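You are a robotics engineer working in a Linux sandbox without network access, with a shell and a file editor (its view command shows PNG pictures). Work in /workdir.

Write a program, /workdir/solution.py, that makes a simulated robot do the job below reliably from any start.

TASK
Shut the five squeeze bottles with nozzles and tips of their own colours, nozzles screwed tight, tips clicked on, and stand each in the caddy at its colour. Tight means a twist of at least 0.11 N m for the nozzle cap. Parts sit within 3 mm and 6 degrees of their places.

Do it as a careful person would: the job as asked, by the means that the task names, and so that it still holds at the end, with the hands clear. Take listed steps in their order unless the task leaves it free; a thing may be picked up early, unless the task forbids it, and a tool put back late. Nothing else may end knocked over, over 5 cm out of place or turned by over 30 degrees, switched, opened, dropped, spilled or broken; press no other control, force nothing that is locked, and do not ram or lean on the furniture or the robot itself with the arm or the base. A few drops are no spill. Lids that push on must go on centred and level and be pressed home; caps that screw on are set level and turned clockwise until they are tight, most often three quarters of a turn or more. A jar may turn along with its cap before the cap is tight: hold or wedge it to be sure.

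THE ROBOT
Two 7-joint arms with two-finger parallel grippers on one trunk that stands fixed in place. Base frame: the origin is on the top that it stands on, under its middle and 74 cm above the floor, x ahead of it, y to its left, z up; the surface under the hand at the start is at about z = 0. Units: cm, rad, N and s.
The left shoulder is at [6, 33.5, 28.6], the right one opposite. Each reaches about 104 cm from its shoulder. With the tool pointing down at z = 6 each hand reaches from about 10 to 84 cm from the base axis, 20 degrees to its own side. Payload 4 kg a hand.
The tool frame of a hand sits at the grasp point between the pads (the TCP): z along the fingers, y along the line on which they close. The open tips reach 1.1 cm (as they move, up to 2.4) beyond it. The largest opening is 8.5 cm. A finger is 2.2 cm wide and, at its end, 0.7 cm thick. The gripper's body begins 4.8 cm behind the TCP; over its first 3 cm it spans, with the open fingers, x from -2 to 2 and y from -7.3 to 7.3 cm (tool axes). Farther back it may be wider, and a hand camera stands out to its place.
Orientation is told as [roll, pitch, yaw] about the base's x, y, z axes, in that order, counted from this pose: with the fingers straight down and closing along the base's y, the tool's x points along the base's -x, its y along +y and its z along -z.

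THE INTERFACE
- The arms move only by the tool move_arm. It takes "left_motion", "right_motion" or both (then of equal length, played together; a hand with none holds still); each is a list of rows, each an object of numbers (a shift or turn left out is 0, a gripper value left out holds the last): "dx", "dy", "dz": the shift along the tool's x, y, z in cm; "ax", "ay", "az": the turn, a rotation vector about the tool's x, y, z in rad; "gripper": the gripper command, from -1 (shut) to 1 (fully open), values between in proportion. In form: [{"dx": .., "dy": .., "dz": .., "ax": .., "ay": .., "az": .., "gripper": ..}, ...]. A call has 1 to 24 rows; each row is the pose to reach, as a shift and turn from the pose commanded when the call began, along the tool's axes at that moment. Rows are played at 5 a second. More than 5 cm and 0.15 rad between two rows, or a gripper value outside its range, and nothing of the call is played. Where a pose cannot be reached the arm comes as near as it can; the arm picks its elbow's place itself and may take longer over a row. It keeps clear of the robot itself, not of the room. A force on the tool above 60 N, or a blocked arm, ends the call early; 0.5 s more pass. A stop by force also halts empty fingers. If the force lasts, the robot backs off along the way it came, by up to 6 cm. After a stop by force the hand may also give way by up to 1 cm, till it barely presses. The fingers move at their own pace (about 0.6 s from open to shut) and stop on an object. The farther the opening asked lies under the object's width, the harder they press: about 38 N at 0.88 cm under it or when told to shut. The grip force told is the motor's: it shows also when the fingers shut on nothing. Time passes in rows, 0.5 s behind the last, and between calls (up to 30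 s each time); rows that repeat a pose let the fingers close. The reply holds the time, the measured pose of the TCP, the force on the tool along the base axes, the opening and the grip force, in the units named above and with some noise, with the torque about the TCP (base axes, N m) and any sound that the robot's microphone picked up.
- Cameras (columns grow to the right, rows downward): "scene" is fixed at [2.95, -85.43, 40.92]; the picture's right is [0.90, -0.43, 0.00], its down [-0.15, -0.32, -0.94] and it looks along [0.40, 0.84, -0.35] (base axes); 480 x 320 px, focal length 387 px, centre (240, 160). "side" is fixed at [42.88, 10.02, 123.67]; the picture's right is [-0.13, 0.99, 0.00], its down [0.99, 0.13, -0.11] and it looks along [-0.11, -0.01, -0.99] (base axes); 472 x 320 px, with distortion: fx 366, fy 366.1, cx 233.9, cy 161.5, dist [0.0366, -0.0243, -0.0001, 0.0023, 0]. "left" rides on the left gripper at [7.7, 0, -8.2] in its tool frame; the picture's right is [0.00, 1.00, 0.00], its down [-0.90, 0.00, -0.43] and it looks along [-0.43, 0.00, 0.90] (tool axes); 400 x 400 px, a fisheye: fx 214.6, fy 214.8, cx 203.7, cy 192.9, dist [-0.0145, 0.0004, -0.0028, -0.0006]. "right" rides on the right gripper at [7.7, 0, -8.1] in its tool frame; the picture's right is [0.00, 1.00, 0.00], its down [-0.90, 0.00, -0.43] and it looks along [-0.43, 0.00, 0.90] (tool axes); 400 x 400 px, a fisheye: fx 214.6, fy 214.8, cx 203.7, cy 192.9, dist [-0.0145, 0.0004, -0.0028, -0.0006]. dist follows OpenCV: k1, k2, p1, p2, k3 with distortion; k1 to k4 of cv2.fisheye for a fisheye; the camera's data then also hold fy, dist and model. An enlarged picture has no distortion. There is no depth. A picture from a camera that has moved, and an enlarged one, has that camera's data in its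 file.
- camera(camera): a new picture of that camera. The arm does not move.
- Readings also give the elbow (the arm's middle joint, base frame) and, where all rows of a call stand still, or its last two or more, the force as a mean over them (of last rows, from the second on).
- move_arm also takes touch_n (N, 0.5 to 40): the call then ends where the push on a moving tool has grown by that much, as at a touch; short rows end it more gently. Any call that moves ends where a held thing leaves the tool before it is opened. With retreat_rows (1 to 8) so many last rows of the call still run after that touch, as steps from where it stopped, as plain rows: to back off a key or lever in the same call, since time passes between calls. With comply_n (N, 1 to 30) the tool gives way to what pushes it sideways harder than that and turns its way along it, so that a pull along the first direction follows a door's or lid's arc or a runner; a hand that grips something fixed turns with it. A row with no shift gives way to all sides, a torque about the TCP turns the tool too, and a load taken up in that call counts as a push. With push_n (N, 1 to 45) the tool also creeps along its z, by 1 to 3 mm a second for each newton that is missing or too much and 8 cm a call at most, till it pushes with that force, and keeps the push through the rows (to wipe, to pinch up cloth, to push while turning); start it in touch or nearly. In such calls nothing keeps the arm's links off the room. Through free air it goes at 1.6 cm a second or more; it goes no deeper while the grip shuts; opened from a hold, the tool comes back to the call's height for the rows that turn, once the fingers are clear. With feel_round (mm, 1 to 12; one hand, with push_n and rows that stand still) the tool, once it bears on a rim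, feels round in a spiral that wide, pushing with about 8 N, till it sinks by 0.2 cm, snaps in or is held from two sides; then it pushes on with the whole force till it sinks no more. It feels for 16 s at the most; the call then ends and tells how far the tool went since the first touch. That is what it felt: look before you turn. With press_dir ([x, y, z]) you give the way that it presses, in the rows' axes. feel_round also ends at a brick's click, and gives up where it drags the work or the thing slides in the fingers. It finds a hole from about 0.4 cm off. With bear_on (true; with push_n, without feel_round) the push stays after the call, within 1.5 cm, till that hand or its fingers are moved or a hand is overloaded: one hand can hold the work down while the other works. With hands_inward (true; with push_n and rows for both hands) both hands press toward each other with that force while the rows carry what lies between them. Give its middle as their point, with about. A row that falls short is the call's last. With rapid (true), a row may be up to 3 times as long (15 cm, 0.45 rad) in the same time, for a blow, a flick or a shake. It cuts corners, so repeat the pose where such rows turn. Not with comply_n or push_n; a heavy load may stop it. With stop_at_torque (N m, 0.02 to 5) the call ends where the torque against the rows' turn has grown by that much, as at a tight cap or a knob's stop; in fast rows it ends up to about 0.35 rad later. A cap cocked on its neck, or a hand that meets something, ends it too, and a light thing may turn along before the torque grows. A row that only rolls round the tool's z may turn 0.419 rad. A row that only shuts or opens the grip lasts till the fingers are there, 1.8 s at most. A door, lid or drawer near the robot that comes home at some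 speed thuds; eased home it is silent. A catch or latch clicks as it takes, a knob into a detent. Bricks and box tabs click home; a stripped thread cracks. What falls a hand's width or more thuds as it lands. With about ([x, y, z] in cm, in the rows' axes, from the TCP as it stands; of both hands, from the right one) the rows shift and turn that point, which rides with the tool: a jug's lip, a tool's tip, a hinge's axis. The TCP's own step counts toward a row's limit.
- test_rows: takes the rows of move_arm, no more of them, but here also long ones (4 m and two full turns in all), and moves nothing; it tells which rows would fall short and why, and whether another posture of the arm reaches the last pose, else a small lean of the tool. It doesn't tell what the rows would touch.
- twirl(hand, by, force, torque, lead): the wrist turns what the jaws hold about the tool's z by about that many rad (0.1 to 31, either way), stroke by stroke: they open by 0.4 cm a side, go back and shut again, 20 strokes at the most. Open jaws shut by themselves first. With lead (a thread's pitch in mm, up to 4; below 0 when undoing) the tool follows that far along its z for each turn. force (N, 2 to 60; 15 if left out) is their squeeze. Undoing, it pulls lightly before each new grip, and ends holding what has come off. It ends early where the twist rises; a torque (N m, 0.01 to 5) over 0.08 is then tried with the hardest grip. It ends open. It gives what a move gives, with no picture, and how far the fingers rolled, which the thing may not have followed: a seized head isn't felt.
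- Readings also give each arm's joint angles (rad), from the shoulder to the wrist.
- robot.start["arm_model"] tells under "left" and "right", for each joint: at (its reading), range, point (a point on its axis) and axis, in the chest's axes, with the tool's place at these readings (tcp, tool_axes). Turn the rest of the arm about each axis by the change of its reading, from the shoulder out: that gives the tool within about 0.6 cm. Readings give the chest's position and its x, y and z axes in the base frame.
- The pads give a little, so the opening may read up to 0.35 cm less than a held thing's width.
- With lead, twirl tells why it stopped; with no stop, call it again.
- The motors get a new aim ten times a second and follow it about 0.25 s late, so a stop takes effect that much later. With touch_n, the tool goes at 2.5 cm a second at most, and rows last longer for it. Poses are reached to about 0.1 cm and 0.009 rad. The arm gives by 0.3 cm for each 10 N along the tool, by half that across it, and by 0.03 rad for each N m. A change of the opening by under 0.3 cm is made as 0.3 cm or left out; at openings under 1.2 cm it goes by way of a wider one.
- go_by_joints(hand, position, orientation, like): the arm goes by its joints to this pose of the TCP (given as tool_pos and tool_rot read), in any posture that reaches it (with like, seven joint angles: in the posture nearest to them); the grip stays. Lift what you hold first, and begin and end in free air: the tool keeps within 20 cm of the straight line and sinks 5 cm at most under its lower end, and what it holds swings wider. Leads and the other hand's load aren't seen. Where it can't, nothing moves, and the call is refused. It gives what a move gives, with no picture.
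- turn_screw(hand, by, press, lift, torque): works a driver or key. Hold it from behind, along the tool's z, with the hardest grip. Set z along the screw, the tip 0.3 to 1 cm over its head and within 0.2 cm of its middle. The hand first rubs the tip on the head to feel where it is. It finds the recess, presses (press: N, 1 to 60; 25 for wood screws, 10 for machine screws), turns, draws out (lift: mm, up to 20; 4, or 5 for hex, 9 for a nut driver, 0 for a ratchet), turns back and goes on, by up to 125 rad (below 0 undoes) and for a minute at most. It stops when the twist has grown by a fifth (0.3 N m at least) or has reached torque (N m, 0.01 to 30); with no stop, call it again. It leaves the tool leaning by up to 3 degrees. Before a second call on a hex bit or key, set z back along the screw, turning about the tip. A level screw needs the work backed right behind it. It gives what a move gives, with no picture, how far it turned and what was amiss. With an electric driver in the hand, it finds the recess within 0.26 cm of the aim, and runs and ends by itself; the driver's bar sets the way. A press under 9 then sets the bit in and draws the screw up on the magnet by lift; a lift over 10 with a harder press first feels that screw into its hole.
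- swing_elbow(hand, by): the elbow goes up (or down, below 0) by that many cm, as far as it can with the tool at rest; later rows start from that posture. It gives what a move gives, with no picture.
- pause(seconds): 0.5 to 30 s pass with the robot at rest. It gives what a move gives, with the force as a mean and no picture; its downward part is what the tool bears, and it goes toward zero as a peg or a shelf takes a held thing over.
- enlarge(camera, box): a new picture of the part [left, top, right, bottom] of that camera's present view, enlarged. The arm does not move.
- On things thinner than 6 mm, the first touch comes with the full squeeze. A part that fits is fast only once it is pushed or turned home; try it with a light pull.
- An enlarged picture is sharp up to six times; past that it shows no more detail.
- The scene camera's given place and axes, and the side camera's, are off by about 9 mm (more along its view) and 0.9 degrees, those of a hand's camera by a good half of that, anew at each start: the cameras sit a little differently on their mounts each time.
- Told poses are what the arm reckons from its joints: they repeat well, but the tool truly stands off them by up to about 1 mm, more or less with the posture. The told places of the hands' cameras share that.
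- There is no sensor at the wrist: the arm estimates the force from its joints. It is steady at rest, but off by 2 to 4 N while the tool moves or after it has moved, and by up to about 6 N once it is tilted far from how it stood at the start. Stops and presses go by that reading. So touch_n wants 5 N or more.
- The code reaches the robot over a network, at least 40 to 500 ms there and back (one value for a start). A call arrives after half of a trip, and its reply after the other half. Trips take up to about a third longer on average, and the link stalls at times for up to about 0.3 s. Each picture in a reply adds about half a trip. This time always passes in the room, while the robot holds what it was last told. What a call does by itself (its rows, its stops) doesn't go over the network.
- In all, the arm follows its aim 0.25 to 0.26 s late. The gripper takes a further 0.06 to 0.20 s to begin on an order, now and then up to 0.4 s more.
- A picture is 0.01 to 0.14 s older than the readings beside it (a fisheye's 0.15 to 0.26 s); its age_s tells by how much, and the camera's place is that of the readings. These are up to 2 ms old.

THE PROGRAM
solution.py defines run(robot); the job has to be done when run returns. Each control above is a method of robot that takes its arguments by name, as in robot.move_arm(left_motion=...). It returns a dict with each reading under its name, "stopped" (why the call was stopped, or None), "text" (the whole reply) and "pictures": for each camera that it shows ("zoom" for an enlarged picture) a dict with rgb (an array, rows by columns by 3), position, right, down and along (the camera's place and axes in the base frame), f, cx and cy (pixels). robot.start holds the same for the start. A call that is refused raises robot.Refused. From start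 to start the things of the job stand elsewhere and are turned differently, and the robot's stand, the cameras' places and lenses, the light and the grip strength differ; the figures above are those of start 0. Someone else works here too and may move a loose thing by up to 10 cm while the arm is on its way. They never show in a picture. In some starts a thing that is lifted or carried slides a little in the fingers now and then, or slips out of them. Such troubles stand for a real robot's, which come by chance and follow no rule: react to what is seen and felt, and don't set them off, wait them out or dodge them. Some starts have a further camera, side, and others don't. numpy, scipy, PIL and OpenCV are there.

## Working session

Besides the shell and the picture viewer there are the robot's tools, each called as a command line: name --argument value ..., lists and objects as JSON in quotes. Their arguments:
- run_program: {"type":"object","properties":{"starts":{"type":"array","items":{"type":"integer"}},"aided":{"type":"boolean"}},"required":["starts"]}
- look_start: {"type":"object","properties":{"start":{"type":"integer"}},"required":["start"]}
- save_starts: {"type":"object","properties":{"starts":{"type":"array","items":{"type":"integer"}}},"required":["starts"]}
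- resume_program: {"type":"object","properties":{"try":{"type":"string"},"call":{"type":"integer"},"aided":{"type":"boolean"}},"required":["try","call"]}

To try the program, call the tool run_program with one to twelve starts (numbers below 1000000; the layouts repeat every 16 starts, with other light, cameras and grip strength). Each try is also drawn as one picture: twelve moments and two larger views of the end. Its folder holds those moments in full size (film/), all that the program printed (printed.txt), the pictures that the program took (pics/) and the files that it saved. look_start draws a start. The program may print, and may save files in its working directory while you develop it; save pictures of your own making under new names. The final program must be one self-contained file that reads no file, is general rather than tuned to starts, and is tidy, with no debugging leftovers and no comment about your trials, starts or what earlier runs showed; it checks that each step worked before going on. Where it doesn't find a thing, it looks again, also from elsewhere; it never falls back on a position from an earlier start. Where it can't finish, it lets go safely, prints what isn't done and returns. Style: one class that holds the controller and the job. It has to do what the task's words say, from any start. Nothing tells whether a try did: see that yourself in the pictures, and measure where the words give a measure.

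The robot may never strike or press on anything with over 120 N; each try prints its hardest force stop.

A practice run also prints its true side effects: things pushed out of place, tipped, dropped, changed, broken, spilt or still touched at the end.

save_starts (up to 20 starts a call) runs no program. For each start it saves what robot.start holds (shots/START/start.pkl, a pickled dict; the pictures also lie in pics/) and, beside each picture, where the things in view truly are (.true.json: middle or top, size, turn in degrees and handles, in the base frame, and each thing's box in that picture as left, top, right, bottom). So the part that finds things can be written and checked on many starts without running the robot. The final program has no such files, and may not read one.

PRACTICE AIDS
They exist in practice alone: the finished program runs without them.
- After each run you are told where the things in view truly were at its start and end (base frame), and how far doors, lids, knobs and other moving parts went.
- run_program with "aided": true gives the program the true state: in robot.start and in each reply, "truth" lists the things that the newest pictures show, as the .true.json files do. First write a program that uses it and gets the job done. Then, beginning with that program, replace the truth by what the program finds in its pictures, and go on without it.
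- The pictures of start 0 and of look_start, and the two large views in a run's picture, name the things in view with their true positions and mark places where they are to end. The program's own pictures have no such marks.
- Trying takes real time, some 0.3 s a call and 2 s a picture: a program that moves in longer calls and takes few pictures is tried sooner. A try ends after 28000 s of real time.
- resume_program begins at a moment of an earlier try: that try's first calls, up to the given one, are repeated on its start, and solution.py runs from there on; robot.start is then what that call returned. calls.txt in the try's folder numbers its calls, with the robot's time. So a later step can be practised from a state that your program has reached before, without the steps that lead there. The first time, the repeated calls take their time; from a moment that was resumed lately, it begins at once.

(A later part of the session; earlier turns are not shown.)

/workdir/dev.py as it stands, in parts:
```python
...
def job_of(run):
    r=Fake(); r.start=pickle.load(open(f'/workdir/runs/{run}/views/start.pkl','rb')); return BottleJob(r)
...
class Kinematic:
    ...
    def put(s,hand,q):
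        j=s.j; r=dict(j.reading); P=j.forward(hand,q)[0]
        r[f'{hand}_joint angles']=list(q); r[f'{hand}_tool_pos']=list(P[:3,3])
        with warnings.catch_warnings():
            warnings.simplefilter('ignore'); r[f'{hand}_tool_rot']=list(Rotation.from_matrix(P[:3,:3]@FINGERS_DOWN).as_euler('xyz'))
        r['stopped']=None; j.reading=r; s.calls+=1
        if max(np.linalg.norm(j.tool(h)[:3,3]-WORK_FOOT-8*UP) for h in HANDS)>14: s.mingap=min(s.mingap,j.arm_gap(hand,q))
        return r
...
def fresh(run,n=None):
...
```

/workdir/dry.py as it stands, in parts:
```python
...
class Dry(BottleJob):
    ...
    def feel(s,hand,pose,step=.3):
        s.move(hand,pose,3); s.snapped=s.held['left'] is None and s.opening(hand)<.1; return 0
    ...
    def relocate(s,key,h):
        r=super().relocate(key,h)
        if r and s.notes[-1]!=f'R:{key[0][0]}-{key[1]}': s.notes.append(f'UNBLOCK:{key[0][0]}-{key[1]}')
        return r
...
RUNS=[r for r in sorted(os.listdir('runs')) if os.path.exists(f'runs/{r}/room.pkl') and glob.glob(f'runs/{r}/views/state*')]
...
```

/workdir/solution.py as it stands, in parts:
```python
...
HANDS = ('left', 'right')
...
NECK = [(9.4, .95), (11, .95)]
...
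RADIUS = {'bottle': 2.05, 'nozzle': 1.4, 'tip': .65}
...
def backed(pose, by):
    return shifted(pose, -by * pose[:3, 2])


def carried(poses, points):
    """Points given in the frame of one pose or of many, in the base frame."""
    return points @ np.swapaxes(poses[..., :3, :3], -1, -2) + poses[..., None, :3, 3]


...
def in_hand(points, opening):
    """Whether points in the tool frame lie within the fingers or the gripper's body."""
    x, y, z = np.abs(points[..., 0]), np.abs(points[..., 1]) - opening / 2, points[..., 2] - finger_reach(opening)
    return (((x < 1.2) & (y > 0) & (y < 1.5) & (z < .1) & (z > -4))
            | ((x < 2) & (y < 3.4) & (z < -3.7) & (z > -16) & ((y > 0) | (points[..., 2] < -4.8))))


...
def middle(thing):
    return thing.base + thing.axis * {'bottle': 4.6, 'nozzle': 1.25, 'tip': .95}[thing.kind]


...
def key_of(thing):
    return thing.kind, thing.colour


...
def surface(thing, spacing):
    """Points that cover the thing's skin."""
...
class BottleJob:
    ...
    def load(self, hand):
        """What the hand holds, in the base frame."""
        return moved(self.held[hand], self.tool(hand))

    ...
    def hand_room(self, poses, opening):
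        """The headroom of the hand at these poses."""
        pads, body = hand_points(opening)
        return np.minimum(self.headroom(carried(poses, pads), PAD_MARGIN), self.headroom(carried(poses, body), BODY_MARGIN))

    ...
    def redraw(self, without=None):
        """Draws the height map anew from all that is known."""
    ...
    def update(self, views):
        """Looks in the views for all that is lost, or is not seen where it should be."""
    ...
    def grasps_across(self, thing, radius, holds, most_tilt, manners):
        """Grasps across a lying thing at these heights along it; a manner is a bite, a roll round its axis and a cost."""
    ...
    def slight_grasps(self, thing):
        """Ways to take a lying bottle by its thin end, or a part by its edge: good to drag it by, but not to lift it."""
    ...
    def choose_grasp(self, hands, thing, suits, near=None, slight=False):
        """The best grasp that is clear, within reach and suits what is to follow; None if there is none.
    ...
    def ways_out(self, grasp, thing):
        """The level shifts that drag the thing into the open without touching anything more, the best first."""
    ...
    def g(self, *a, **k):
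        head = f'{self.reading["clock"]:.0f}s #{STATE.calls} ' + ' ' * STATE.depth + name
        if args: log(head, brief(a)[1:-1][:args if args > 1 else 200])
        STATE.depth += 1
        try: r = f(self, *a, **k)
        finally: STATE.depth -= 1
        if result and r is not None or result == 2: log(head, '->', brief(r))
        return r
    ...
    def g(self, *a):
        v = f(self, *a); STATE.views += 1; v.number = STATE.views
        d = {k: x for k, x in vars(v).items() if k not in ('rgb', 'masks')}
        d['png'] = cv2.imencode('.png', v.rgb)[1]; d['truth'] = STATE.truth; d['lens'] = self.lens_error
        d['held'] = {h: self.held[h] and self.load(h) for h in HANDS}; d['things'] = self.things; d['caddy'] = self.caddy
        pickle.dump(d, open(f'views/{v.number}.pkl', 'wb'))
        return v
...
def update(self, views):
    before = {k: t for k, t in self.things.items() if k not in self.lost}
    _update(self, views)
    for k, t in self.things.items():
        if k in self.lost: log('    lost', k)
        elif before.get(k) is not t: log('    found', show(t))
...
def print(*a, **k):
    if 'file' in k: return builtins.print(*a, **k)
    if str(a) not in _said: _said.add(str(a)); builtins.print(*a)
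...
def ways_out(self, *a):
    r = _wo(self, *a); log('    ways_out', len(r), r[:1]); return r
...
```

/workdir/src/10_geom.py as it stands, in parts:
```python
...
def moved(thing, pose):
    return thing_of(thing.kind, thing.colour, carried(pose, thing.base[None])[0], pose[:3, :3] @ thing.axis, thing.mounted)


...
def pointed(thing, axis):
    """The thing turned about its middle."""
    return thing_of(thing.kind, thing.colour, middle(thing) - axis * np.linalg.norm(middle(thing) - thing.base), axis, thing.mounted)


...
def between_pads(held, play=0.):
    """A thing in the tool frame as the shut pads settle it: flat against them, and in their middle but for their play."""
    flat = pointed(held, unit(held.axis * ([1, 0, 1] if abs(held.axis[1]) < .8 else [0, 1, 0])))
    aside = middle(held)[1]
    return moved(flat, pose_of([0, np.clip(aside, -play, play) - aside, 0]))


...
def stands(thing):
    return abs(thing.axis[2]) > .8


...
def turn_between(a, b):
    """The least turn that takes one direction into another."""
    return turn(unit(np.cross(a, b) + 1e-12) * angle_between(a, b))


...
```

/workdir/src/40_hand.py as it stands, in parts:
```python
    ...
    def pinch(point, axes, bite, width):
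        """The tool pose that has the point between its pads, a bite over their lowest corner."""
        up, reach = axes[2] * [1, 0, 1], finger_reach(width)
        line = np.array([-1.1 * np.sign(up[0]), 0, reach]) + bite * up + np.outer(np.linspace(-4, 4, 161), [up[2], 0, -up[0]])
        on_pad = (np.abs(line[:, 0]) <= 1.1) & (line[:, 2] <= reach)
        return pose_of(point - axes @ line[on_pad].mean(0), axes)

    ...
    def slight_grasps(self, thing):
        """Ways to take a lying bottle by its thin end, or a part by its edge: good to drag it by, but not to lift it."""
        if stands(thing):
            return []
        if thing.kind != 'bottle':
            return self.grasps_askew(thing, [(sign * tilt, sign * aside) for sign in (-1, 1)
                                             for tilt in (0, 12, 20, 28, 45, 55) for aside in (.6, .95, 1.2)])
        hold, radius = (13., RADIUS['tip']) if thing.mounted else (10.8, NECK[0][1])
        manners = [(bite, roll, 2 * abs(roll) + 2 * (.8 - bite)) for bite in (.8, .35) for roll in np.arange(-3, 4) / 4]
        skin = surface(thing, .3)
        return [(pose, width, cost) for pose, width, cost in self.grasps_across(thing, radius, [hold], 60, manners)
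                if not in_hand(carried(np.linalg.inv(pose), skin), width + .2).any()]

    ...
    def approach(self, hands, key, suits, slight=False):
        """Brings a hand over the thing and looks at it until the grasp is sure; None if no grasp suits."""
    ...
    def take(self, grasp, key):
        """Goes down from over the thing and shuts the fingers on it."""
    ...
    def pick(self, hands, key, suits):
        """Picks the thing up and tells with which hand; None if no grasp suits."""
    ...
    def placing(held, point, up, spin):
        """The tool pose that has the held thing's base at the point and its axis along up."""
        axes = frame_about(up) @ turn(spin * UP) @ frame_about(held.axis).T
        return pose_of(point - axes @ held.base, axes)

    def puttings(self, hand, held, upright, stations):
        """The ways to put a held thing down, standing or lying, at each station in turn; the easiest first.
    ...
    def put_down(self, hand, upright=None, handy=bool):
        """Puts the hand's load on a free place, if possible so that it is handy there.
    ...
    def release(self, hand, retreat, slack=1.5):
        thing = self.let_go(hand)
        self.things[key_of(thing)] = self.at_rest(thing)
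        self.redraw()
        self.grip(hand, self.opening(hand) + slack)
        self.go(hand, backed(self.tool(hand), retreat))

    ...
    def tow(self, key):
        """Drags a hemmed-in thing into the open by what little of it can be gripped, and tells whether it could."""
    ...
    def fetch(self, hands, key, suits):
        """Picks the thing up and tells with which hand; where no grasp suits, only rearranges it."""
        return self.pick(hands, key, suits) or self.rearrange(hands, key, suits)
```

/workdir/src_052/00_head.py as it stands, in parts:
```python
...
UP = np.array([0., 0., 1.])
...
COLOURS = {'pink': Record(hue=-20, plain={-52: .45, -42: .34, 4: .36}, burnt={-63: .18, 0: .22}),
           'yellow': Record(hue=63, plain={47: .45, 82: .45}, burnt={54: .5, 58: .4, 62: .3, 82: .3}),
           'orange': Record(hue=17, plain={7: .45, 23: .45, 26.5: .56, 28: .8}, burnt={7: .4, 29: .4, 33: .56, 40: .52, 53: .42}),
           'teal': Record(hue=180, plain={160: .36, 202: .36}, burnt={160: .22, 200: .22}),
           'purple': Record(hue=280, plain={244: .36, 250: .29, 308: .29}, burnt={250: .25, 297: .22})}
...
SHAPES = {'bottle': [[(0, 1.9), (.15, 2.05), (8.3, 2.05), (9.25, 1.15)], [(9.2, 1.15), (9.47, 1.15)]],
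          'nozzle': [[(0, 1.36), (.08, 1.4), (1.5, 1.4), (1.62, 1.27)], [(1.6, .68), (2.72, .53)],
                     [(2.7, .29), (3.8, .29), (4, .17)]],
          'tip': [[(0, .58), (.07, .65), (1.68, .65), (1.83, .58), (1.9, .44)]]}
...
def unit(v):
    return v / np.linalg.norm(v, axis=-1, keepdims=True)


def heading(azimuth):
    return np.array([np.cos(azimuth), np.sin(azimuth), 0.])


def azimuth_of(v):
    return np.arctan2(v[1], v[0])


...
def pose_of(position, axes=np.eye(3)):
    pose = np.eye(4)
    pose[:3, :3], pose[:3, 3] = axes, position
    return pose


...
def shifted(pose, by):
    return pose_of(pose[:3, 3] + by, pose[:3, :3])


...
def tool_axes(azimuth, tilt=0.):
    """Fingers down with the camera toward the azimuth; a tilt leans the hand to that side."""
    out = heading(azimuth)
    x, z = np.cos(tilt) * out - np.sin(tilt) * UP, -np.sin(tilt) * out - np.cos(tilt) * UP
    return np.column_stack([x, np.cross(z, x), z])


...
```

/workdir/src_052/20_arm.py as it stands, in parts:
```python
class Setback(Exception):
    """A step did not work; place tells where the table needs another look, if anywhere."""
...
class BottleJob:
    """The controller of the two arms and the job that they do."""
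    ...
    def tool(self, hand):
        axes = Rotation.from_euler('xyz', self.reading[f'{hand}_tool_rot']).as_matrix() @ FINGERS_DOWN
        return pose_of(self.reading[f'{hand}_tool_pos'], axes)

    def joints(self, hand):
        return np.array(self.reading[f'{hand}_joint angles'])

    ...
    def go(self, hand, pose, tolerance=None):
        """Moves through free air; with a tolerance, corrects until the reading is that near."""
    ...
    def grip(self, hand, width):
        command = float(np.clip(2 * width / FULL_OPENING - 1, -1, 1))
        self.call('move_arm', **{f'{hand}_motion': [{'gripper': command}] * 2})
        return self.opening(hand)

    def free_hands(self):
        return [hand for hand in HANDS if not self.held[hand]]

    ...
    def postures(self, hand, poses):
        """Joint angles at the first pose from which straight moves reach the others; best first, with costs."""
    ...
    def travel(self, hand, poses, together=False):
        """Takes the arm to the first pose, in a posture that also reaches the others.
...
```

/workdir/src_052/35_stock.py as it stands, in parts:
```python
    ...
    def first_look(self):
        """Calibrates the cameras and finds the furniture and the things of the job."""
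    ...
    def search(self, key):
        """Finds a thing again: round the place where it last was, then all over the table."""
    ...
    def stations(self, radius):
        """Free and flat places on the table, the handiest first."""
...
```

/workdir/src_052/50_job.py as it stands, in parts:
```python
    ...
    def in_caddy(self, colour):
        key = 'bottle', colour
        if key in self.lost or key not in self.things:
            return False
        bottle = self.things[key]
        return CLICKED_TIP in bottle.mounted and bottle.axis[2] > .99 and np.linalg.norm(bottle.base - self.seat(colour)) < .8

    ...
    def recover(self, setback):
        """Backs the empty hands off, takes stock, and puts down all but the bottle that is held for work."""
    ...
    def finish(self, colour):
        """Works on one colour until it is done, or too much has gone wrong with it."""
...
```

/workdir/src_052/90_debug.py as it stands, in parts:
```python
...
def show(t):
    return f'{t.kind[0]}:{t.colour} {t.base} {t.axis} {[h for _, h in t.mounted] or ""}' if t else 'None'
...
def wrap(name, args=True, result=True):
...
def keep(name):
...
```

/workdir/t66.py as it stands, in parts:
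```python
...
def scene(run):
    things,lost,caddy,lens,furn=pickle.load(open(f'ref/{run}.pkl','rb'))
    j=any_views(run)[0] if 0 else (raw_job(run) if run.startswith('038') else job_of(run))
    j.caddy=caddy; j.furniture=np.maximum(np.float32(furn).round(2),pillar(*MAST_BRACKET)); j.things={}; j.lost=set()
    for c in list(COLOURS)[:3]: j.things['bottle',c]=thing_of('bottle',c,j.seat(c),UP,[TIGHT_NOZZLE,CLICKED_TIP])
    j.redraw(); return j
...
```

run_program --starts '[0,1,13,10]' --aided true

```text
start 0: the program ran to its end; ended at 171 s after 116 calls; force stops 0; side effects: sq yellow tip is still touched; picture: runs/054_start0/film.png
truly, at the start (base frame, cm): bottle caddy middle [37.5, 9.9, 2.1], turned -85.0 degrees; squeeze bottle middle [40.8, 45.3, 6.4], turned 97.0 degrees; squeeze bottle middle [19.3, 63.0, 2.1], turned 59.0 degrees; squeeze bottle middle [40.6, 37.6, 6.4], turned 74.0 degrees; squeeze bottle middle [18.9, 24.1, 5.5], turned 79.0 degrees; squeeze bottle middle [29.8, 40.0, 6.4], turned -105.0 degrees; nozzle cap middle [45.6, -21.9, 2.3], turned 100.0 degrees; tip cap middle [42.0, -6.7, 0.6], turned 109.0 degrees; nozzle cap middle [35.1, -41.2, 1.4], turned -33.0 degrees; tip cap middle [46.5, 0.3, 0.7], turned -171.0 degrees; nozzle cap middle [39.8, -15.9, 2.3], turned 134.0 degrees; tip cap middle [25.8, -41.2, 0.7], turned -6.0 degrees; nozzle cap middle [43.5, -38.1, 1.4], turned -82.0 degrees; tip cap middle [56.4, -15.7, 0.7], turned -36.0 degrees; nozzle cap middle [27.9, 4.2, 1.4], turned -110.0 degrees; tip cap middle [56.0, -24.0, 0.7], turned 5.0 degrees
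truly, at the end (base frame, cm): bottle caddy middle [37.5, 9.9, 2.1], turned -85.0 degrees; squeeze bottle middle [40.8, 45.3, 6.4], turned 97.0 degrees; squeeze bottle middle [19.3, 63.0, 2.1], turned 59.0 degrees; squeeze bottle middle [40.6, 37.6, 6.4], turned 74.0 degrees; squeeze bottle middle [18.9, 24.1, 5.5], turned 79.0 degrees; squeeze bottle middle [29.8, 40.0, 6.4], turned -105.0 degrees; nozzle cap middle [45.6, -21.9, 2.3], turned 100.0 degrees; tip cap middle [42.0, -6.7, 0.6], turned 109.0 degrees; nozzle cap middle [35.1, -41.2, 1.4], turned -33.0 degrees; tip cap middle [46.5, 0.4, 4.6], turned 95.0 degrees; nozzle cap middle [39.8, -15.9, 2.3], turned 134.0 degrees; tip cap middle [25.8, -41.2, 0.7], turned -6.0 degrees; nozzle cap middle [43.5, -38.1, 1.4], turned -82.0 degrees; tip cap middle [56.4, -15.7, 0.7], turned -36.0 degrees; nozzle cap middle [27.9, 4.2, 1.4], turned -110.0 degrees; tip cap middle [56.0, -24.0, 0.7], turned 5.0 degrees
EXC ValueError('min() iterable argument is empty')
clock 171 calls 116 cpu 29

start 1: the program ran to its end; ended at 394 s after 236 calls; force stops 0; side effects: none; picture: runs/054_start1/film.png
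truly, at the start (base frame, cm): bottle caddy middle [37.1, 7.6, 2.1], turned -95.0 degrees; squeeze bottle middle [40.5, 43.6, 6.4], turned -69.0 degrees; squeeze bottle middle [28.0, 61.5, 2.1], turned 4.0 degrees; squeeze bottle middle [39.3, 35.9, 6.4], turned 101.0 degrees; squeeze bottle middle [26.5, 29.2, 6.4], turned -160.0 degrees; squeeze bottle middle [16.0, 33.3, 5.5], turned -29.0 degrees; nozzle cap middle [33.6, -28.8, 2.3], turned -119.0 degrees; tip cap middle [52.2, -21.9, 0.7], turned -20.0 degrees; nozzle cap middle [51.4, -30.8, 1.4], turned 67.0 degrees; tip cap middle [23.2, -38.7, 0.7], turned -86.0 degrees; nozzle cap middle [41.3, -23.4, 2.3], turned -1.0 degrees; tip cap middle [43.7, -39.2, 0.7], turned -61.0 degrees; nozzle cap middle [20.7, 15.9, 1.4], turned -133.0 degrees; tip cap middle [19.8, -1.0, 0.7], turned 4.0 degrees; nozzle cap middle [29.2, -30.2, 2.3], turned -24.0 degrees; tip cap middle [21.5, -11.8, 0.6], turned -170.0 degrees
truly, at the end (base frame, cm): bottle caddy middle [37.1, 7.6, 2.1], turned -95.0 degrees; squeeze bottle middle [40.5, 43.6, 6.4], turned -69.0 degrees; squeeze bottle middle [30.1, -0.4, 2.1], turned 175.0 degrees; squeeze bottle middle [39.3, 35.9, 6.4], turned 101.0 degrees; squeeze bottle middle [26.5, 29.2, 6.4], turned -160.0 degrees; squeeze bottle middle [16.0, 33.3, 5.5], turned -29.0 degrees; nozzle cap middle [33.6, -28.8, 2.3], turned -119.0 degrees; tip cap middle [52.2, -21.9, 0.7], turned -20.0 degrees; nozzle cap middle [29.1, 14.7, 1.1], turned 70.0 degrees; tip cap middle [27.1, 17.3, 0.6], turned 175.0 degrees; nozzle cap middle [41.3, -23.4, 2.3], turned -1.0 degrees; tip cap middle [43.7, -39.2, 0.7], turned -61.0 degrees; nozzle cap middle [20.7, 15.9, 1.4], turned -133.0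 degrees; tip cap middle [19.8, -1.0, 0.7], turned 4.0 degrees; nozzle cap middle [29.2, -30.2, 2.3], turned -24.0 degrees; tip cap middle [21.5, -11.8, 0.6], turned -170.0 degrees
lay tip the left arm finds no way
yellow: the yellow bottle cannot be grasped
yellow in caddy False
clock 392 calls 236 cpu 42

start 13: the program ran to its end; ended at 153 s after 119 calls; force stops 0; side effects: sq yellow tip is still touched; picture: runs/054_start13/film.png
truly, at the start (base frame, cm): bottle caddy middle [35.8, 9.0, 2.1], turned -90.0 degrees; squeeze bottle middle [36.3, 41.7, 6.4], turned 80.0 degrees; squeeze bottle middle [15.2, 56.2, 2.1], turned 87.0 degrees; squeeze bottle middle [36.4, 34.9, 6.4], turned -160.0 degrees; squeeze bottle middle [16.4, 29.7, 5.5], turned 21.0 degrees; squeeze bottle middle [24.1, 38.4, 6.4], turned 100.0 degrees; nozzle cap middle [43.4, -3.0, 1.4], turned -8.0 degrees; tip cap middle [24.7, 1.2, 0.7], turned -25.0 degrees; nozzle cap middle [50.4, -15.1, 1.4], turned 75.0 degrees; tip cap middle [24.3, -19.1, 1.6], turned 108.0 degrees; nozzle cap middle [30.2, -23.2, 2.3], turned -107.0 degrees; tip cap middle [25.1, -3.9, 0.7], turned -17.0 degrees; nozzle cap middle [33.6, -39.2, 1.4], turned -163.0 degrees; tip cap middle [48.8, -5.9, 0.7], turned -12.0 degrees; nozzle cap middle [42.4, -37.7, 1.4], turned -141.0 degrees; tip cap middle [23.6, 21.5, 0.7], turned -169.0 degrees
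truly, at the end (base frame, cm): bottle caddy middle [35.8, 9.0, 2.1], turned -90.0 degrees; squeeze bottle middle [36.3, 41.7, 6.4], turned 80.0 degrees; squeeze bottle middle [15.2, 56.2, 2.1], turned 87.0 degrees; squeeze bottle middle [36.4, 34.9, 6.4], turned -160.0 degrees; squeeze bottle middle [16.4, 29.7, 5.5], turned 21.0 degrees; squeeze bottle middle [24.1, 38.4, 6.4], turned 100.0 degrees; nozzle cap middle [43.4, -3.0, 1.4], turned -8.0 degrees; tip cap middle [24.7, 1.2, 0.7], turned -25.0 degrees; nozzle cap middle [50.4, -15.1, 1.4], turned 75.0 degrees; tip cap middle [24.2, -19.1, 5.5], turned -160.0 degrees; nozzle cap middle [30.5, -23.3, 2.3], turned -18.0 degrees; tip cap middle [25.1, -3.9, 0.7], turned -17.0 degrees; nozzle cap middle [33.6, -39.2, 1.4], turned -163.0 degrees; tip cap middle [48.8, -5.9, 0.7], turned -12.0 degrees; nozzle cap middle [42.4, -37.7, 1.4], turned -141.0 degrees; tip cap middle [23.6, 21.5, 0.7], turned -169.0 degrees
EXC ValueError('min() iterable argument is empty')
clock 153 calls 119 cpu 31

start 10: the program ran to its end; ended at 287 s after 197 calls; force stops 0; side effects: sq yellow is still touched; picture: runs/054_start10/film.png
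truly, at the start (base frame, cm): bottle caddy middle [37.6, 14.5, 2.1], turned 82.0 degrees; squeeze bottle middle [36.6, 47.4, 6.4], turned 19.0 degrees; squeeze bottle middle [29.8, 66.5, 2.1], turned -3.0 degrees; squeeze bottle middle [36.2, 40.1, 6.4], turned 1.0 degrees; squeeze bottle middle [25.0, 32.8, 6.4], turned -142.0 degrees; squeeze bottle middle [23.0, 43.6, 6.4], turned -160.0 degrees; nozzle cap middle [27.5, -34.1, 1.4], turned -86.0 degrees; tip cap middle [55.8, -10.1, 0.7], turned 162.0 degrees; nozzle cap middle [28.4, -16.4, 2.3], turned 171.0 degrees; tip cap middle [34.9, -4.4, 1.6], turned 104.0 degrees; nozzle cap middle [35.2, -20.7, 2.3], turned 154.0 degrees; tip cap middle [42.5, -6.7, 1.6], turned 111.0 degrees; nozzle cap middle [36.7, -28.9, 2.3], turned -135.0 degrees; tip cap middle [17.6, -10.4, 0.7], turned -61.0 degrees; nozzle cap middle [47.9, -16.4, 2.3], turned 48.0 degrees; tip cap middle [17.8, 7.3, 0.7], turned 67.0 degrees
truly, at the end (base frame, cm): bottle caddy middle [37.6, 14.5, 2.1], turned 82.0 degrees; squeeze bottle middle [36.6, 47.4, 6.4], turned 19.0 degrees; squeeze bottle middle [29.7, 66.4, 6.1], turned -3.0 degrees; squeeze bottle middle [36.2, 40.1, 6.4], turned 1.0 degrees; squeeze bottle middle [25.0, 32.8, 6.4], turned -142.0 degrees; squeeze bottle middle [23.0, 43.6, 6.4], turned -160.0 degrees; nozzle cap middle [27.5, -34.1, 1.4], turned -86.0 degrees; tip cap middle [55.8, -10.1, 0.7], turned 162.0 degrees; nozzle cap middle [26.2, 13.9, 1.4], turned -8.0 degrees; tip cap middle [31.7, 6.2, 0.6], turned -8.0 degrees; nozzle cap middle [35.3, -20.4, 2.3], turned 65.0 degrees; tip cap middle [42.2, -6.8, 1.5], turned -159.0 degrees; nozzle cap middle [36.5, -28.6, 2.3], turned 137.0 degrees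; tip cap middle [17.6, -10.4, 0.7], turned -61.0 degrees; nozzle cap middle [47.6, -16.2, 2.3], turned 136.0 degrees; tip cap middle [17.8, 7.3, 0.7], turned 67.0 degrees
lay nozzle the left arm finds no way
EXC ValueError('min() iterable argument is empty')
clock 287 calls 197 cpu 38
```

```bash
cd /workdir && cmp solution.py final_052.py; ls runs | tail -6; for s in 0 13 10; do echo "== $s"; tail -8 runs/054_start$s/log.txt | cut -c1-220; done; echo == 1; grep -n "LAID\|tow\|ways_out\|SETBACK\|rearrange" runs/054_start1/log.txt | cut -c1-240; tail -14 runs/054_start1/log.txt | cut -c1-240
```

```text
solution.py final_052.py differ: byte 15761, line 372
052_start4023
053_start4014
054_start0
054_start1
054_start10
054_start13
== 0
  File "solution.py", line 2335, in MAIN
    try: lay_against(self, (kind, colour), C[:3, 3] * [1, 1, 0] + 4 * normal + at * along, normal)
         ~~~~~~~~~~~^^^^^^^^^^^^^^^^^^^^^^^^^^^^^^^^^^^^^^^^^^^^^^^^^^^^^^^^^^^^^^^^^^^^^^^^^^^^^^
  File "solution.py", line 2313, in lay_against
    poses = min(options, key=lambda o: o[0])[1]
            ~~~^^^^^^^^^^^^^^^^^^^^^^^^^^^^^
ValueError: min() iterable argument is empty

== 13
  File "solution.py", line 2335, in MAIN
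    try: lay_against(self, (kind, colour), C[:3, 3] * [1, 1, 0] + 4 * normal + at * along, normal)
         ~~~~~~~~~~~^^^^^^^^^^^^^^^^^^^^^^^^^^^^^^^^^^^^^^^^^^^^^^^^^^^^^^^^^^^^^^^^^^^^^^^^^^^^^^
  File "solution.py", line 2313, in lay_against
    poses = min(options, key=lambda o: o[0])[1]
            ~~~^^^^^^^^^^^^^^^^^^^^^^^^^^^^^
ValueError: min() iterable argument is empty

== 10
  File "solution.py", line 2335, in MAIN
    try: lay_against(self, (kind, colour), C[:3, 3] * [1, 1, 0] + 4 * normal + at * along, normal)
         ~~~~~~~~~~~^^^^^^^^^^^^^^^^^^^^^^^^^^^^^^^^^^^^^^^^^^^^^^^^^^^^^^^^^^^^^^^^^^^^^^^^^^^^^^
  File "solution.py", line 2313, in lay_against
    poses = min(options, key=lambda o: o[0])[1]
            ~~~^^^^^^^^^^^^^^^^^^^^^^^^^^^^^
ValueError: min() iterable argument is empty

== 1
71:LAID n:yellow [30.86 14.    1.88] [-0.83  0.39 -0.39]  gap 1.9354427635508527
93:LAID b:yellow [30.79  5.12  2.05] [-0.09 -1.    0.  ]  gap -0.10326785388766017
99:392s #236   rearrange [left], [bottle, yellow], 
108:392s #236    tow [bottle, yellow]
110:392s #236    tow -> False
111:!! SETBACK the yellow bottle cannot be grasped
392s #236   rearrange [left], [bottle, yellow], 
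392s #236    choose_grasp -> None
392s #236    choose_grasp -> None
392s #236    choose_grasp -> None
392s #236    choose_grasp -> None
392s #236    choose_grasp -> None
392s #236    choose_grasp -> None
392s #236    choose_grasp -> None
392s #236    choose_grasp -> None
392s #236    tow [bottle, yellow]
392s #236     choose_grasp -> None
392s #236    tow -> False
!! SETBACK the yellow bottle cannot be grasped
392s #236  recover the yellow bottle cannot be grasped
```

View /workdir/runs/054_start1/film.png

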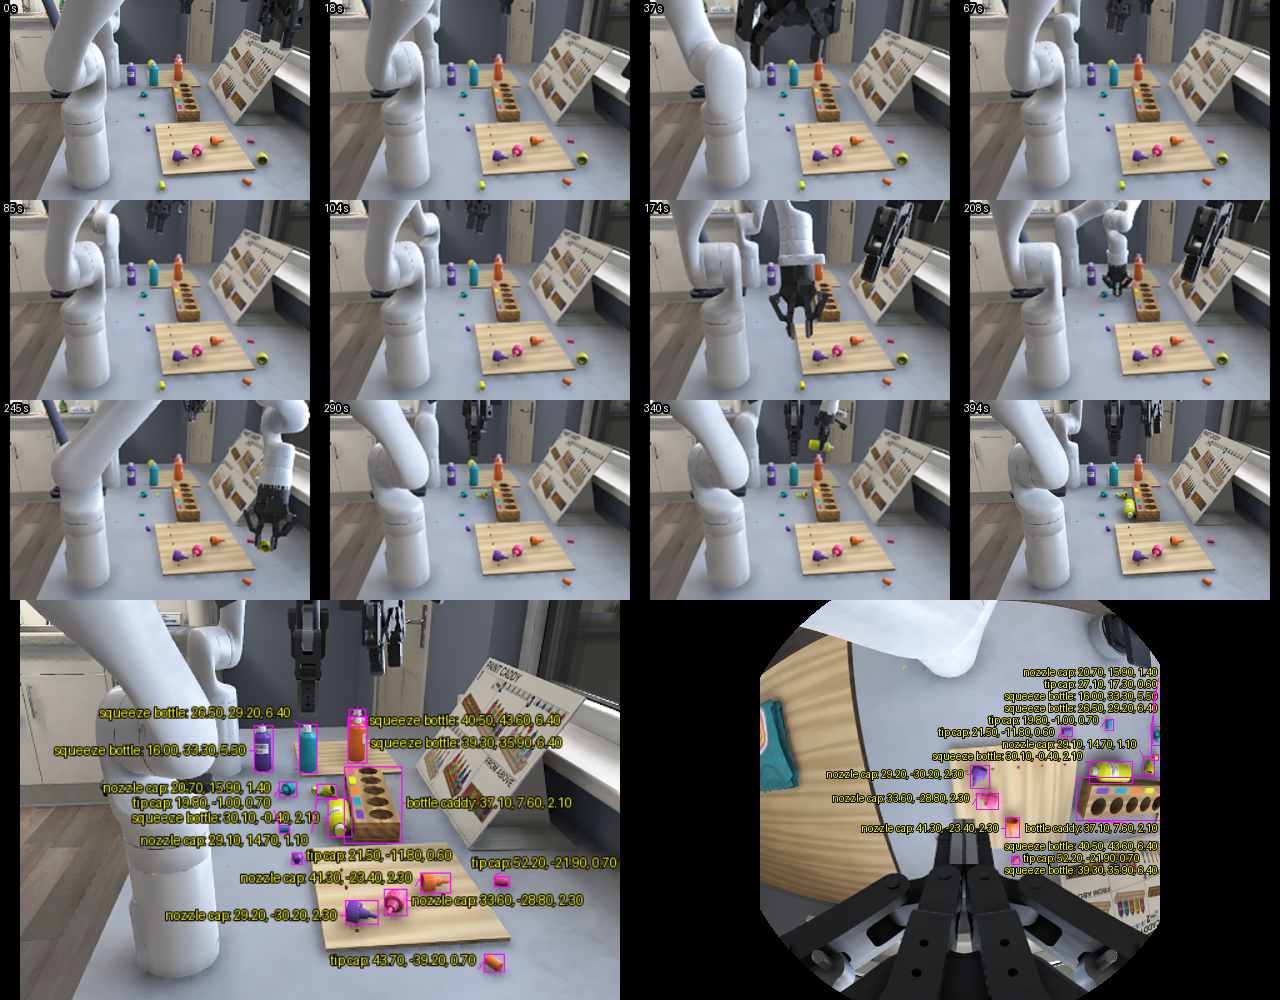

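```bash
cd /workdir && export OMP_NUM_THREADS=1 OPENBLAS_NUM_THREADS=1 && cp final_052.py solution.py && ls runs/054_start1/views | grep state; cat > t86.py <<'EOF'
from t80 import *
def variant(j,rolls,bites):
    def f(thing):
        hold, radius = (13., RADIUS['tip']) if thing.mounted else (10.8, NECK[0][1])
        manners = [(bite, s*roll, 2 * abs(roll) + 2 * (.8 - bite)) for bite in bites for roll in rolls for s in (1,-1)]
        skin = surface(thing, .3)
        return [(pose, width, cost) for pose, width, cost in j.grasps_across(thing, radius, [hold], 60, manners)
                if not in_hand(carried(np.linalg.inv(pose), skin), width + .2).any()]
    j.slight_grasps=f
def report(name,j,t):
    out={}
    for roll in (.5,.62,.75,.82,.87):
        variant(j,[roll],(.8,.3)); g=j.choose_grasp(HANDS,t,anyhow,slight=True)
        room=max(j.hand_room(np.array([backed(p,b) for b in (0,1,2.5,5,8,12)]),round(w,1)+.6).min() for p,w,c in (j.redraw(without=key_of(t)) or j.slight_grasps(t)))
        out[roll]=(g and (float(round(g.cost,1)),len(j.ways_out(g,t))),float(round(room,1)))
    print(name,middle(t)[:2],t.axis[:2],out,flush=True)
j=job_of('054_start1'); vars(j).update(pickle.load(open(sorted(glob.glob('runs/054_start1/views/state*'))[-1],'rb'))); j.redraw()
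report('probe',j,j.things['bottle','yellow'])
for run,t,w in pickle.load(open('bad_bottle_1.pkl','rb')):
    if w=='caddy' and not t.mounted:
        j=scene(run); j.things[key_of(t)]=t; j.redraw(); report(run,j,t)
EOF
timeout 550 python t86.py
```

```text
state236.pkl
probe [30.39  0.54] [-0.09 -1.  ] {0.5: (None, -0.9), 0.62: (None, -0.4), 0.75: (None, 0.4), 0.82: (None, 0.2), 0.87: (None, -0.1)}
033_start13 [29.61 13.68] [-0.  1.] {0.5: (None, -0.7), 0.62: (None, -0.4), 0.75: ((7.3, 0), 0.4), 0.82: (None, 0.2), 0.87: (None, 0.1)}
033_start5 [33.9   1.58] [1.   0.09] {0.5: (None, -0.7), 0.62: ((4.1, 29), 0.6), 0.75: ((3.3, 27), 0.4), 0.82: ((3.8, 16), 0.2), 0.87: ((4.6, 11), 0.1)}
033_start4 [17.47 10.74] [0.97 0.25] {0.5: ((1.7, 9), 0.7), 0.62: (None, 0.6), 0.75: (None, 0.4), 0.82: (None, 0.2), 0.87: (None, -0.1)}
033_start9 [37.04  6.32] [-0.12  0.99] {0.5: (None, -1.6), 0.62: (None, -2.3), 0.75: (None, -2.5), 0.82: (None, -4.1), 0.87: (None, -4.0)}
033_start11 [26.96  7.4 ] [ 0.89 -0.47] {0.5: (None, -1.6), 0.62: (None, -1.3), 0.75: (None, 0.3), 0.82: ((4.9, 34), 0.2), 0.87: ((4.1, 24), 0.1)}
033_start1 [30.52  5.1 ] [0.09 1.  ] {0.5: (None, -0.7), 0.62: ((6.4, 16), 0.6), 0.75: ((8.1, 18), 0.4), 0.82: (None, 0.2), 0.87: (None, 0.1)}
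033_start7 [33.19 -5.85] [ 0.35 -0.94] {0.5: (None, -0.7), 0.62: (None, -0.4), 0.75: ((5.7, 21), 0.4), 0.82: (None, 0.2), 0.87: (None, 0.1)}
033_start13 [29.56  9.19] [0.01 1.  ] {0.5: (None, -0.7), 0.62: (None, -0.4), 0.75: ((8.2, 15), 0.4), 0.82: (None, 0.2), 0.87: (None, 0.1)}
```

```bash
cd /workdir && export OMP_NUM_THREADS=1 OPENBLAS_NUM_THREADS=1 && python - <<'EOF'
p='src/40_hand.py'; s=open(p).read()
a="        manners = [(bite, roll, 2 * abs(roll) + 2 * (.8 - bite)) for bite in (.8, .35) for roll in np.arange(-3, 4) / 4]\n"
assert s.count(a)==1
s=s.replace(a,"""        rolls = 0, -.26, .26, -.5, .5, -.62, .62, -.75, .75, -.85, .85
        manners = [(bite, roll, 2 * abs(roll) + 2 * (.8 - bite)) for bite in (.8, .35) for roll in rolls]
""")
open(p,'w').write(s)
EOF
cat > p_tow.py <<'EOF'
for n in ('tow', 'take'): wrap(n, 200, 2)
_wo = BottleJob.ways_out
def ways_out(self, *a):
    r = _wo(self, *a); log('    ways_out', len(r), r[:1]); return r
BottleJob.ways_out = ways_out
def layings(self, hand, held, point, normal):
    radius, options = RADIUS[held.kind], []
    rest = Record(axis=unit(held.axis * held.axis[2] - UP + [1e-6, 0, 0]), base=middle(held))
    for spin in np.arange(72) * np.pi / 36:
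        pose = self.placing(rest, point + (radius + 5) * normal + (radius + .05) * UP, UP, spin)
        if abs(moved(held, pose).axis @ normal) < .05:
            poses = [shifted(pose, 8 * UP), pose]
            c = self.postures(hand, poses)[1]
            if len(c) and self.hand_room(backed(pose, .1), 2 * radius + 1.5) > 0: options.append((c[0], poses))
    return [o[1] for o in sorted(options, key=lambda o: o[0])]
def lay_against(self, key, point, normal):
    radius = RADIUS[key[0]]
    flat = lambda hand, held: abs(held.axis[2]) < .8 and abs(held.axis[1]) < .05 and layings(self, hand, held, point, normal)
    hand = None
    for _ in range(3):
        hand = hand or self.fetch(self.free_hands(), key, flat)
    poses = hand and layings(self, hand, self.held[hand], point, normal)
    if not poses: raise Setback('probe cannot lay')
    self.travel(hand, poses[0]); self.feel(hand, poses[0][1], .4); self.release(hand, 9)
    best = []
    for h, tilt, side in itertools.product(HANDS, (0, .3, .6), (1, -1)):
        axes = tool_axes(azimuth_of(side * normal), side * tilt)
        a, b = [self.pinch(point + (2 * radius + .15 + d) * normal + (radius if radius > 2 else .6) * UP, axes, .3, 0) for d in (7, 0)]
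        off = (carried(b, np.array([[x, 0, z] for x in (-1.1, 1.1) for z in (2.4,)])) - point) @ normal
        a, b = [shifted(p, (2 * radius + .1 - off.min()) * normal) for p in (a, b)]
        ps = [shifted(a, 10 * UP), a, b]; c = self.postures(h, ps)[1]
        self.redraw(without=key); room = self.hand_room(np.array(ps), 0).min(); self.redraw()
        if len(c) and room > 0: best.append((c[0] + tilt, h, ps))
    if not best: raise Setback('probe cannot push')
    _, hand, ps = min(best, key=lambda o: o[0])
    self.grip(hand, 0); self.travel(hand, ps); self.go(hand, ps[1]); self.feel(hand, ps[2], .3)
    self.go(hand, shifted(self.tool(hand), .8 * normal)); self.go(hand, shifted(self.tool(hand), 12 * UP))
    self.things[key] = moved(self.things[key], pose_of(-5 * normal)); self.search(key)
    log('LAID', show(self.things[key]), 'gap', ((surface(self.things[key], .2) - point) @ normal).min())
def forced(self, key, keep):
    full = self.slight_grasps
    self.slight_grasps = lambda t: [g for g in full(t) if keep(t, g[0])]
    before = middle(self.things[key])
    try:
        ok = self.tow(key); planned = middle(self.things[key]); self.search(key)
        print(key, 'tow', ok, 'planned', planned - before, 'seen', middle(self.things[key]) - before)
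    except Setback as e: print(key, 'tow setback', e); self.recover(e)
    del self.slight_grasps
def MAIN(self):
    self.first_look()
    C = self.caddy.pose; normal = C[:3, 1] * -np.sign(C[0, 1]); along = C[:3, 0]
    colour = next(c for c in COLOURS if all(not stands(self.things[k, c]) for k in SHAPES))
    mode = int(self.caddy.pose[0, 3] > 36.5) + int(self.caddy.pose[1, 3] > 12)
    print('mode', mode, colour)
    if mode == 2:
        forced(self, ('bottle', colour), lambda t, p: abs(p[2, 1]) > .6)
        forced(self, ('bottle', colour), lambda t, p: abs(p[2, 1]) < .3 and abs(p[:3, 2] @ t.axis) > .6)
        for c in COLOURS:
            if not stands(self.things['tip', c]):
                lo, hi = {'pink': (0, .1), 'yellow': (.3, .5), 'orange': (.15, .4), 'teal': (.65, .75), 'purple': (.75, 1)}[c]
                forced(self, ('tip', c), lambda t, p: lo <= abs(p[2, 0]) <= hi and abs(p[:3, 1] @ t.axis) > .95
                       and np.linalg.norm((self.pinch(middle(t), p[:3, :3], .45, 1.3) - p)[:2, 3]) > 1.05)
        for c in list(COLOURS)[:3]:
            if not stands(self.things['nozzle', c]): forced(self, ('nozzle', c), lambda t, p: abs(p[2, 0]) > .3 and abs(p[:3, 1] @ t.axis) > (.9 if c != 'pink' else .3))
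        return
    if mode == 1:
        for kind, at in (('tip', -6), ('nozzle', 4)):
            try: lay_against(self, (kind, colour), C[:3, 3] * [1, 1, 0] + 4 * normal + at * along, normal)
            except Setback as e: print('lay', kind, e); self.recover(e)
    else:
        self.finish_saved = self.stand_in_caddy
        def stop(colour): raise KeyboardInterrupt
        self.stand_in_caddy = stop
        with contextlib.suppress(KeyboardInterrupt): self.finish(colour)
        del self.stand_in_caddy
        key = 'bottle', colour
        hand = self.pick(HANDS, key, lambda hand, held: any(self.puttings(hand, between_pads(held), False, self.stations(7))))
        self.put_down(hand, False)
    out = heading(np.radians(-50))
    try: lay_against(self, ('bottle', colour), self.shoulder['left'] * [1, 1, 0] + 4.6 * out, out)
    except Setback as e: print('lay bottle', e); self.recover(e)
    self.finish(colour); print(colour, 'in caddy', self.in_caddy(colour))
EOF
cat > t87.py <<'EOF'
from dry import *
import builtins
log=lambda *a: builtins.print(*a); show=lambda t: (t.base,t.axis); wrap=lambda *a: None
exec(open('p_tow.py').read())
Dry.search=lambda s,key: s.lost.discard(key) or s.redraw()
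for a in sys.argv[1:]:
    run=[r for r in RUNS if r.endswith('start'+a)][-1]
    j=fresh(run); j.__class__=Dry; j.notes=[]; j.count=collections.Counter(); j.first_look=lambda: None
    for h in HANDS: j.robot.put(h,j.joints(h))
    print('==',run); MAIN(j)
EOF
(timeout 560 python t87.py 0 10 > o1.txt 2>&1 & timeout 560 python t87.py 13 1 > o2.txt 2>&1; wait); cat o1.txt o2.txt | cut -c1-200
```

```text
== 033_start0
mode 1 yellow
LAID (array([32.16, 14.42,  0.65]), array([-0.09,  1.  ,  0.  ])) gap -0.0016051300625938786
lay nozzle probe cannot lay
lay bottle probe cannot lay
yellow: the yellow tip cannot be grasped
yellow in caddy False
== 033_start10
mode 2 yellow
    ways_out 54 [array([1.41, 1.41, 0.  ])]
('bottle', 'yellow') tow True planned [1.41 1.41 0.  ] seen [1.41 1.41 0.  ]
    ways_out 49 [array([1.41, 1.41, 0.  ])]
('bottle', 'yellow') tow True planned [1.41 1.41 0.  ] seen [1.41 1.41 0.  ]
('tip', 'pink') tow False planned [0. 0. 0.] seen [0. 0. 0.]
    ways_out 37 [array([-1.55, -5.8 ,  0.  ])]
('tip', 'yellow') tow True planned [-1.55 -5.8  -0.  ] seen [-1.55 -5.8  -0.  ]
    ways_out 25 [array([-2.  , -3.46,  0.  ])]
('tip', 'orange') tow True planned [-2.   -3.46 -0.  ] seen [-2.   -3.46 -0.  ]
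    ways_out 32 [array([-1.41,  1.41,  0.  ])]
('tip', 'teal') tow True planned [-1.41  1.41  0.  ] seen [-1.41  1.41  0.  ]
('tip', 'purple') tow False planned [0. 0. 0.] seen [0. 0. 0.]
    ways_out 49 [array([-0.52, -1.93,  0.  ])]
('nozzle', 'pink') tow True planned [-0.46 -2.68  0.  ] seen [-0.46 -2.68  0.  ]
    ways_out 10 [array([1.41, 1.41, 0.  ])]
('nozzle', 'yellow') tow True planned [0.67 1.52 0.  ] seen [0.67 1.52 0.  ]
    ways_out 3 [array([3.86, 1.04, 0.  ])]
('nozzle', 'orange') tow True planned [3.18 1.35 0.  ] seen [3.18 1.35 0.  ]
== 033_start13
mode 0 yellow
Traceback (most recent call last):
  File "/workdir/t87.py", line 10, in <module>
    print('==',run); MAIN(j)
                     ~~~~^^^
  File "<string>", line 80, in MAIN
  File "<string>", line 21, in lay_against
  File "<string>", line 1722, in fetch
  File "/workdir/dry.py", line 30, in rearrange
    if s.notes.count(s.notes[-1])==4: pickle.dump({k:v for k,v in vars(s).items() if k not in ('robot','first_look','swollen')},open('stuck.pkl','wb'))
                                      ~~~~~~~~~~~^^^^^^^^^^^^^^^^^^^^^^^^^^^^^^^^^^^^^^^^^^^^^^^^^^^^^^^^^^^^^^^^^^^^^^^^^^^^^^^^^^^^^^^^^^^^^^^^^^^^^^
_pickle.PicklingError: Can't pickle <function <lambda> at 0x7fe4f9f7ba60>: attribute lookup <lambda> on __main__ failed
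```

```bash
cd /workdir && export OMP_NUM_THREADS=1 OPENBLAS_NUM_THREADS=1 && python - <<'EOF'
s=open('p_tow.py').read()
a=s.index('def layings'); b=s.index('def forced'); c=s.index('    if mode == 1:')
s=s[:a]+'''def layings(self, hand, held, target):
    options = []
    rest = Record(axis=unit(held.axis * held.axis[2] - UP + [1e-6, 0, 0]), base=middle(held))
    pose = self.placing(rest, middle(target) + .05 * UP, UP, 0.)
    pose = self.placing(rest, middle(target) + .05 * UP, UP, azimuth_of(target.axis) - azimuth_of(moved(held, pose).axis))
    poses = [shifted(pose, 8 * UP), pose, backed(pose, 9)]
    return poses if len(self.postures(hand, poses)[1]) and self.hand_room(backed(pose, .1), 2 * RADIUS[held.kind] + 1.5) > 0 else None
def lay_against(self, key, centre, axis, normal):
    thing = self.things[key]
    for sign in (1, -1):
        target = pointed(thing, sign * axis); target = moved(target, pose_of(centre + RADIUS[key[0]] * UP - middle(target)))
        g = self.choose_grasp(self.free_hands(), target, anyhow, slight=True)
        if g: break
    else: raise Setback('probe: no slight grasp at the target')
    shift = 7 * normal; near = moved(target, pose_of(shift))
    flat = lambda hand, held: abs(held.axis[2]) < .8 and abs(held.axis[1]) < .05 and layings(self, hand, held, near)
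    hand = None
    for _ in range(4):
        hand = hand or self.fetch(self.free_hands(), key, flat)
    poses = hand and layings(self, hand, self.held[hand], near)
    if not poses: raise Setback('probe cannot lay')
    self.travel(hand, poses); self.feel(hand, poses[1], .4); self.release(hand, 9)
    full = self.slight_grasps
    self.slight_grasps = lambda t: [x for x in full(t) if np.linalg.norm(x[0][:3, :3] - g.pose[:3, :3]) < .25 and np.linalg.norm(x[0][:3, 3] - middle(t) - g.pose[:3, 3] + middle(target)) < .9]
    try: grasp = self.approach([g.hand], key, anyhow, slight=True)
    finally: del self.slight_grasps
    if not grasp: raise Setback('probe cannot push')
    seen = self.things[key]; self.take(grasp, key)
    rot = turn_between(heading(azimuth_of(seen.axis)), target.axis)
    self.feel(g.hand, pose_of((middle(target) - rot @ middle(seen)) * [1, 1, 0], rot) @ self.tool(g.hand), .4)
    self.release(g.hand, 9, .9); self.search(key)
    log('LAID', show(self.things[key]), 'off', middle(self.things[key]) - middle(target))
'''+s[b:c]+'''    if mode == 1:
        for kind, at in (('tip', -6), ('nozzle', 4)):
            try: lay_against(self, (kind, colour), C[:3, 3] * [1, 1, 0] + (4.1 + RADIUS[kind]) * normal + at * along, along, normal)
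            except Setback as e: print('lay', kind, e); self.recover(e)
    else:
        def stop(colour): raise KeyboardInterrupt
        self.stand_in_caddy = stop
        with contextlib.suppress(KeyboardInterrupt): self.finish(colour)
        del self.stand_in_caddy
        key = 'bottle', colour
        hand = self.pick(HANDS, key, lambda hand, held: any(self.puttings(hand, between_pads(held), False, self.stations(7))))
        self.put_down(hand, False)
    out = heading(np.radians(-50))
    try: lay_against(self, ('bottle', colour), self.shoulder['left'] * [1, 1, 0] + 6.8 * out, np.cross(UP, out), heading(np.radians(-55)))
    except Setback as e: print('lay bottle', e); self.recover(e)
    self.finish(colour); print(colour, 'in caddy', self.in_caddy(colour))
'''
s=s.replace("    self.first_look()\n","    self.first_look()\n").replace("    print('mode', mode, colour)\n","""    print('mode', mode, colour)
    for c in COLOURS:
        k = 'bottle', c
        if mode < 2 and np.linalg.norm(self.things[k].base[:2] - [13, 24]) < 14: self.relocate(k, lambda r: r.base[1] < 0)
    for k, t in list(self.things.items()):
        if mode < 2 and k[0] != 'bottle' and np.linalg.norm(t.base[:2] - [17, 19]) < 10: self.relocate(k, lambda r: r.base[1] < 0)
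""")
open('p_tow.py','w').write(s)
EOF
sed -i 's/; pickle.dump({k:v for k,v in vars(s).items() if k not in (.robot.,.first_look.,.swollen.)},open(.stuck.pkl.,.wb.))//' dry.py; sed -i '/stuck.pkl/d' dry.py
(timeout 560 python t87.py 0 1 > o1.txt 2>&1 & timeout 560 python t87.py 13 4 > o2.txt 2>&1; wait); cat o1.txt o2.txt | cut -c1-200
```

```text
== 033_start0
mode 1 yellow
Traceback (most recent call last):
  File "/workdir/t87.py", line 10, in <module>
    print('==',run); MAIN(j)
                     ~~~~^^^
  File "<string>", line 55, in MAIN
  File "/workdir/dry.py", line 33, in relocate
    if r and s.notes[-1]!=f'R:{key[0][0]}-{key[1]}': s.notes.append(f'UNBLOCK:{key[0][0]}-{key[1]}')
             ~~~~~~~^^^^
IndexError: list index out of range
== 033_start13
mode 0 yellow
Traceback (most recent call last):
  File "/workdir/t87.py", line 10, in <module>
    print('==',run); MAIN(j)
                     ~~~~^^^
  File "<string>", line 55, in MAIN
  File "/workdir/dry.py", line 33, in relocate
    if r and s.notes[-1]!=f'R:{key[0][0]}-{key[1]}': s.notes.append(f'UNBLOCK:{key[0][0]}-{key[1]}')
             ~~~~~~~^^^^
IndexError: list index out of range
```

```bash
cd /workdir && export OMP_NUM_THREADS=1 OPENBLAS_NUM_THREADS=1 && sed -i "s/j.notes=\[\]/j.notes=['x']/" t87.py
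(timeout 560 python t87.py 0 1 > o1.txt 2>&1 & timeout 560 python t87.py 13 4 > o2.txt 2>&1; wait); cat o1.txt o2.txt | cut -c1-200
```

```text
== 033_start0
mode 1 yellow
LAID (array([31.9 , 16.31,  0.65]), array([ 0.09, -1.  ,  0.  ])) off [ 0. -0.  0.]
lay nozzle probe cannot lay
LAID (array([ 6.84, 24.83,  2.05]), array([0.77, 0.64, 0.  ])) off [ 0. -0.  0.]
    ways_out 40 [array([-5.2,  3. ,  0. ])]
    ways_out 29 [array([-0., -6.,  0.])]
yellow in caddy True
== 033_start1
mode 1 yellow
LAID (array([32.84, 15.01,  0.65]), array([-0.08, -1.  ,  0.  ])) off [-0. -0.  0.]
LAID (array([31.21,  4.66,  1.4 ]), array([-0.08, -1.  ,  0.  ])) off [-0.06 -0.75  0.  ]
LAID (array([ 6.85, 24.82,  2.05]), array([0.77, 0.64, 0.  ])) off [-0. -0.  0.]
    ways_out 29 [array([-4.24,  4.24,  0.  ])]
    ways_out 31 [array([-4.24,  4.24,  0.  ])]
    ways_out 0 []
yellow: the yellow bottle cannot be grasped
yellow in caddy False
== 033_start13
mode 0 yellow
LAID (array([ 6.85, 24.84,  2.05]), array([0.77, 0.64, 0.  ])) off [ 0. -0.  0.]
    ways_out 33 [array([-0., -6.,  0.])]
yellow in caddy True
== 033_start4
mode 0 teal
lay bottle probe cannot push
teal in caddy True
```

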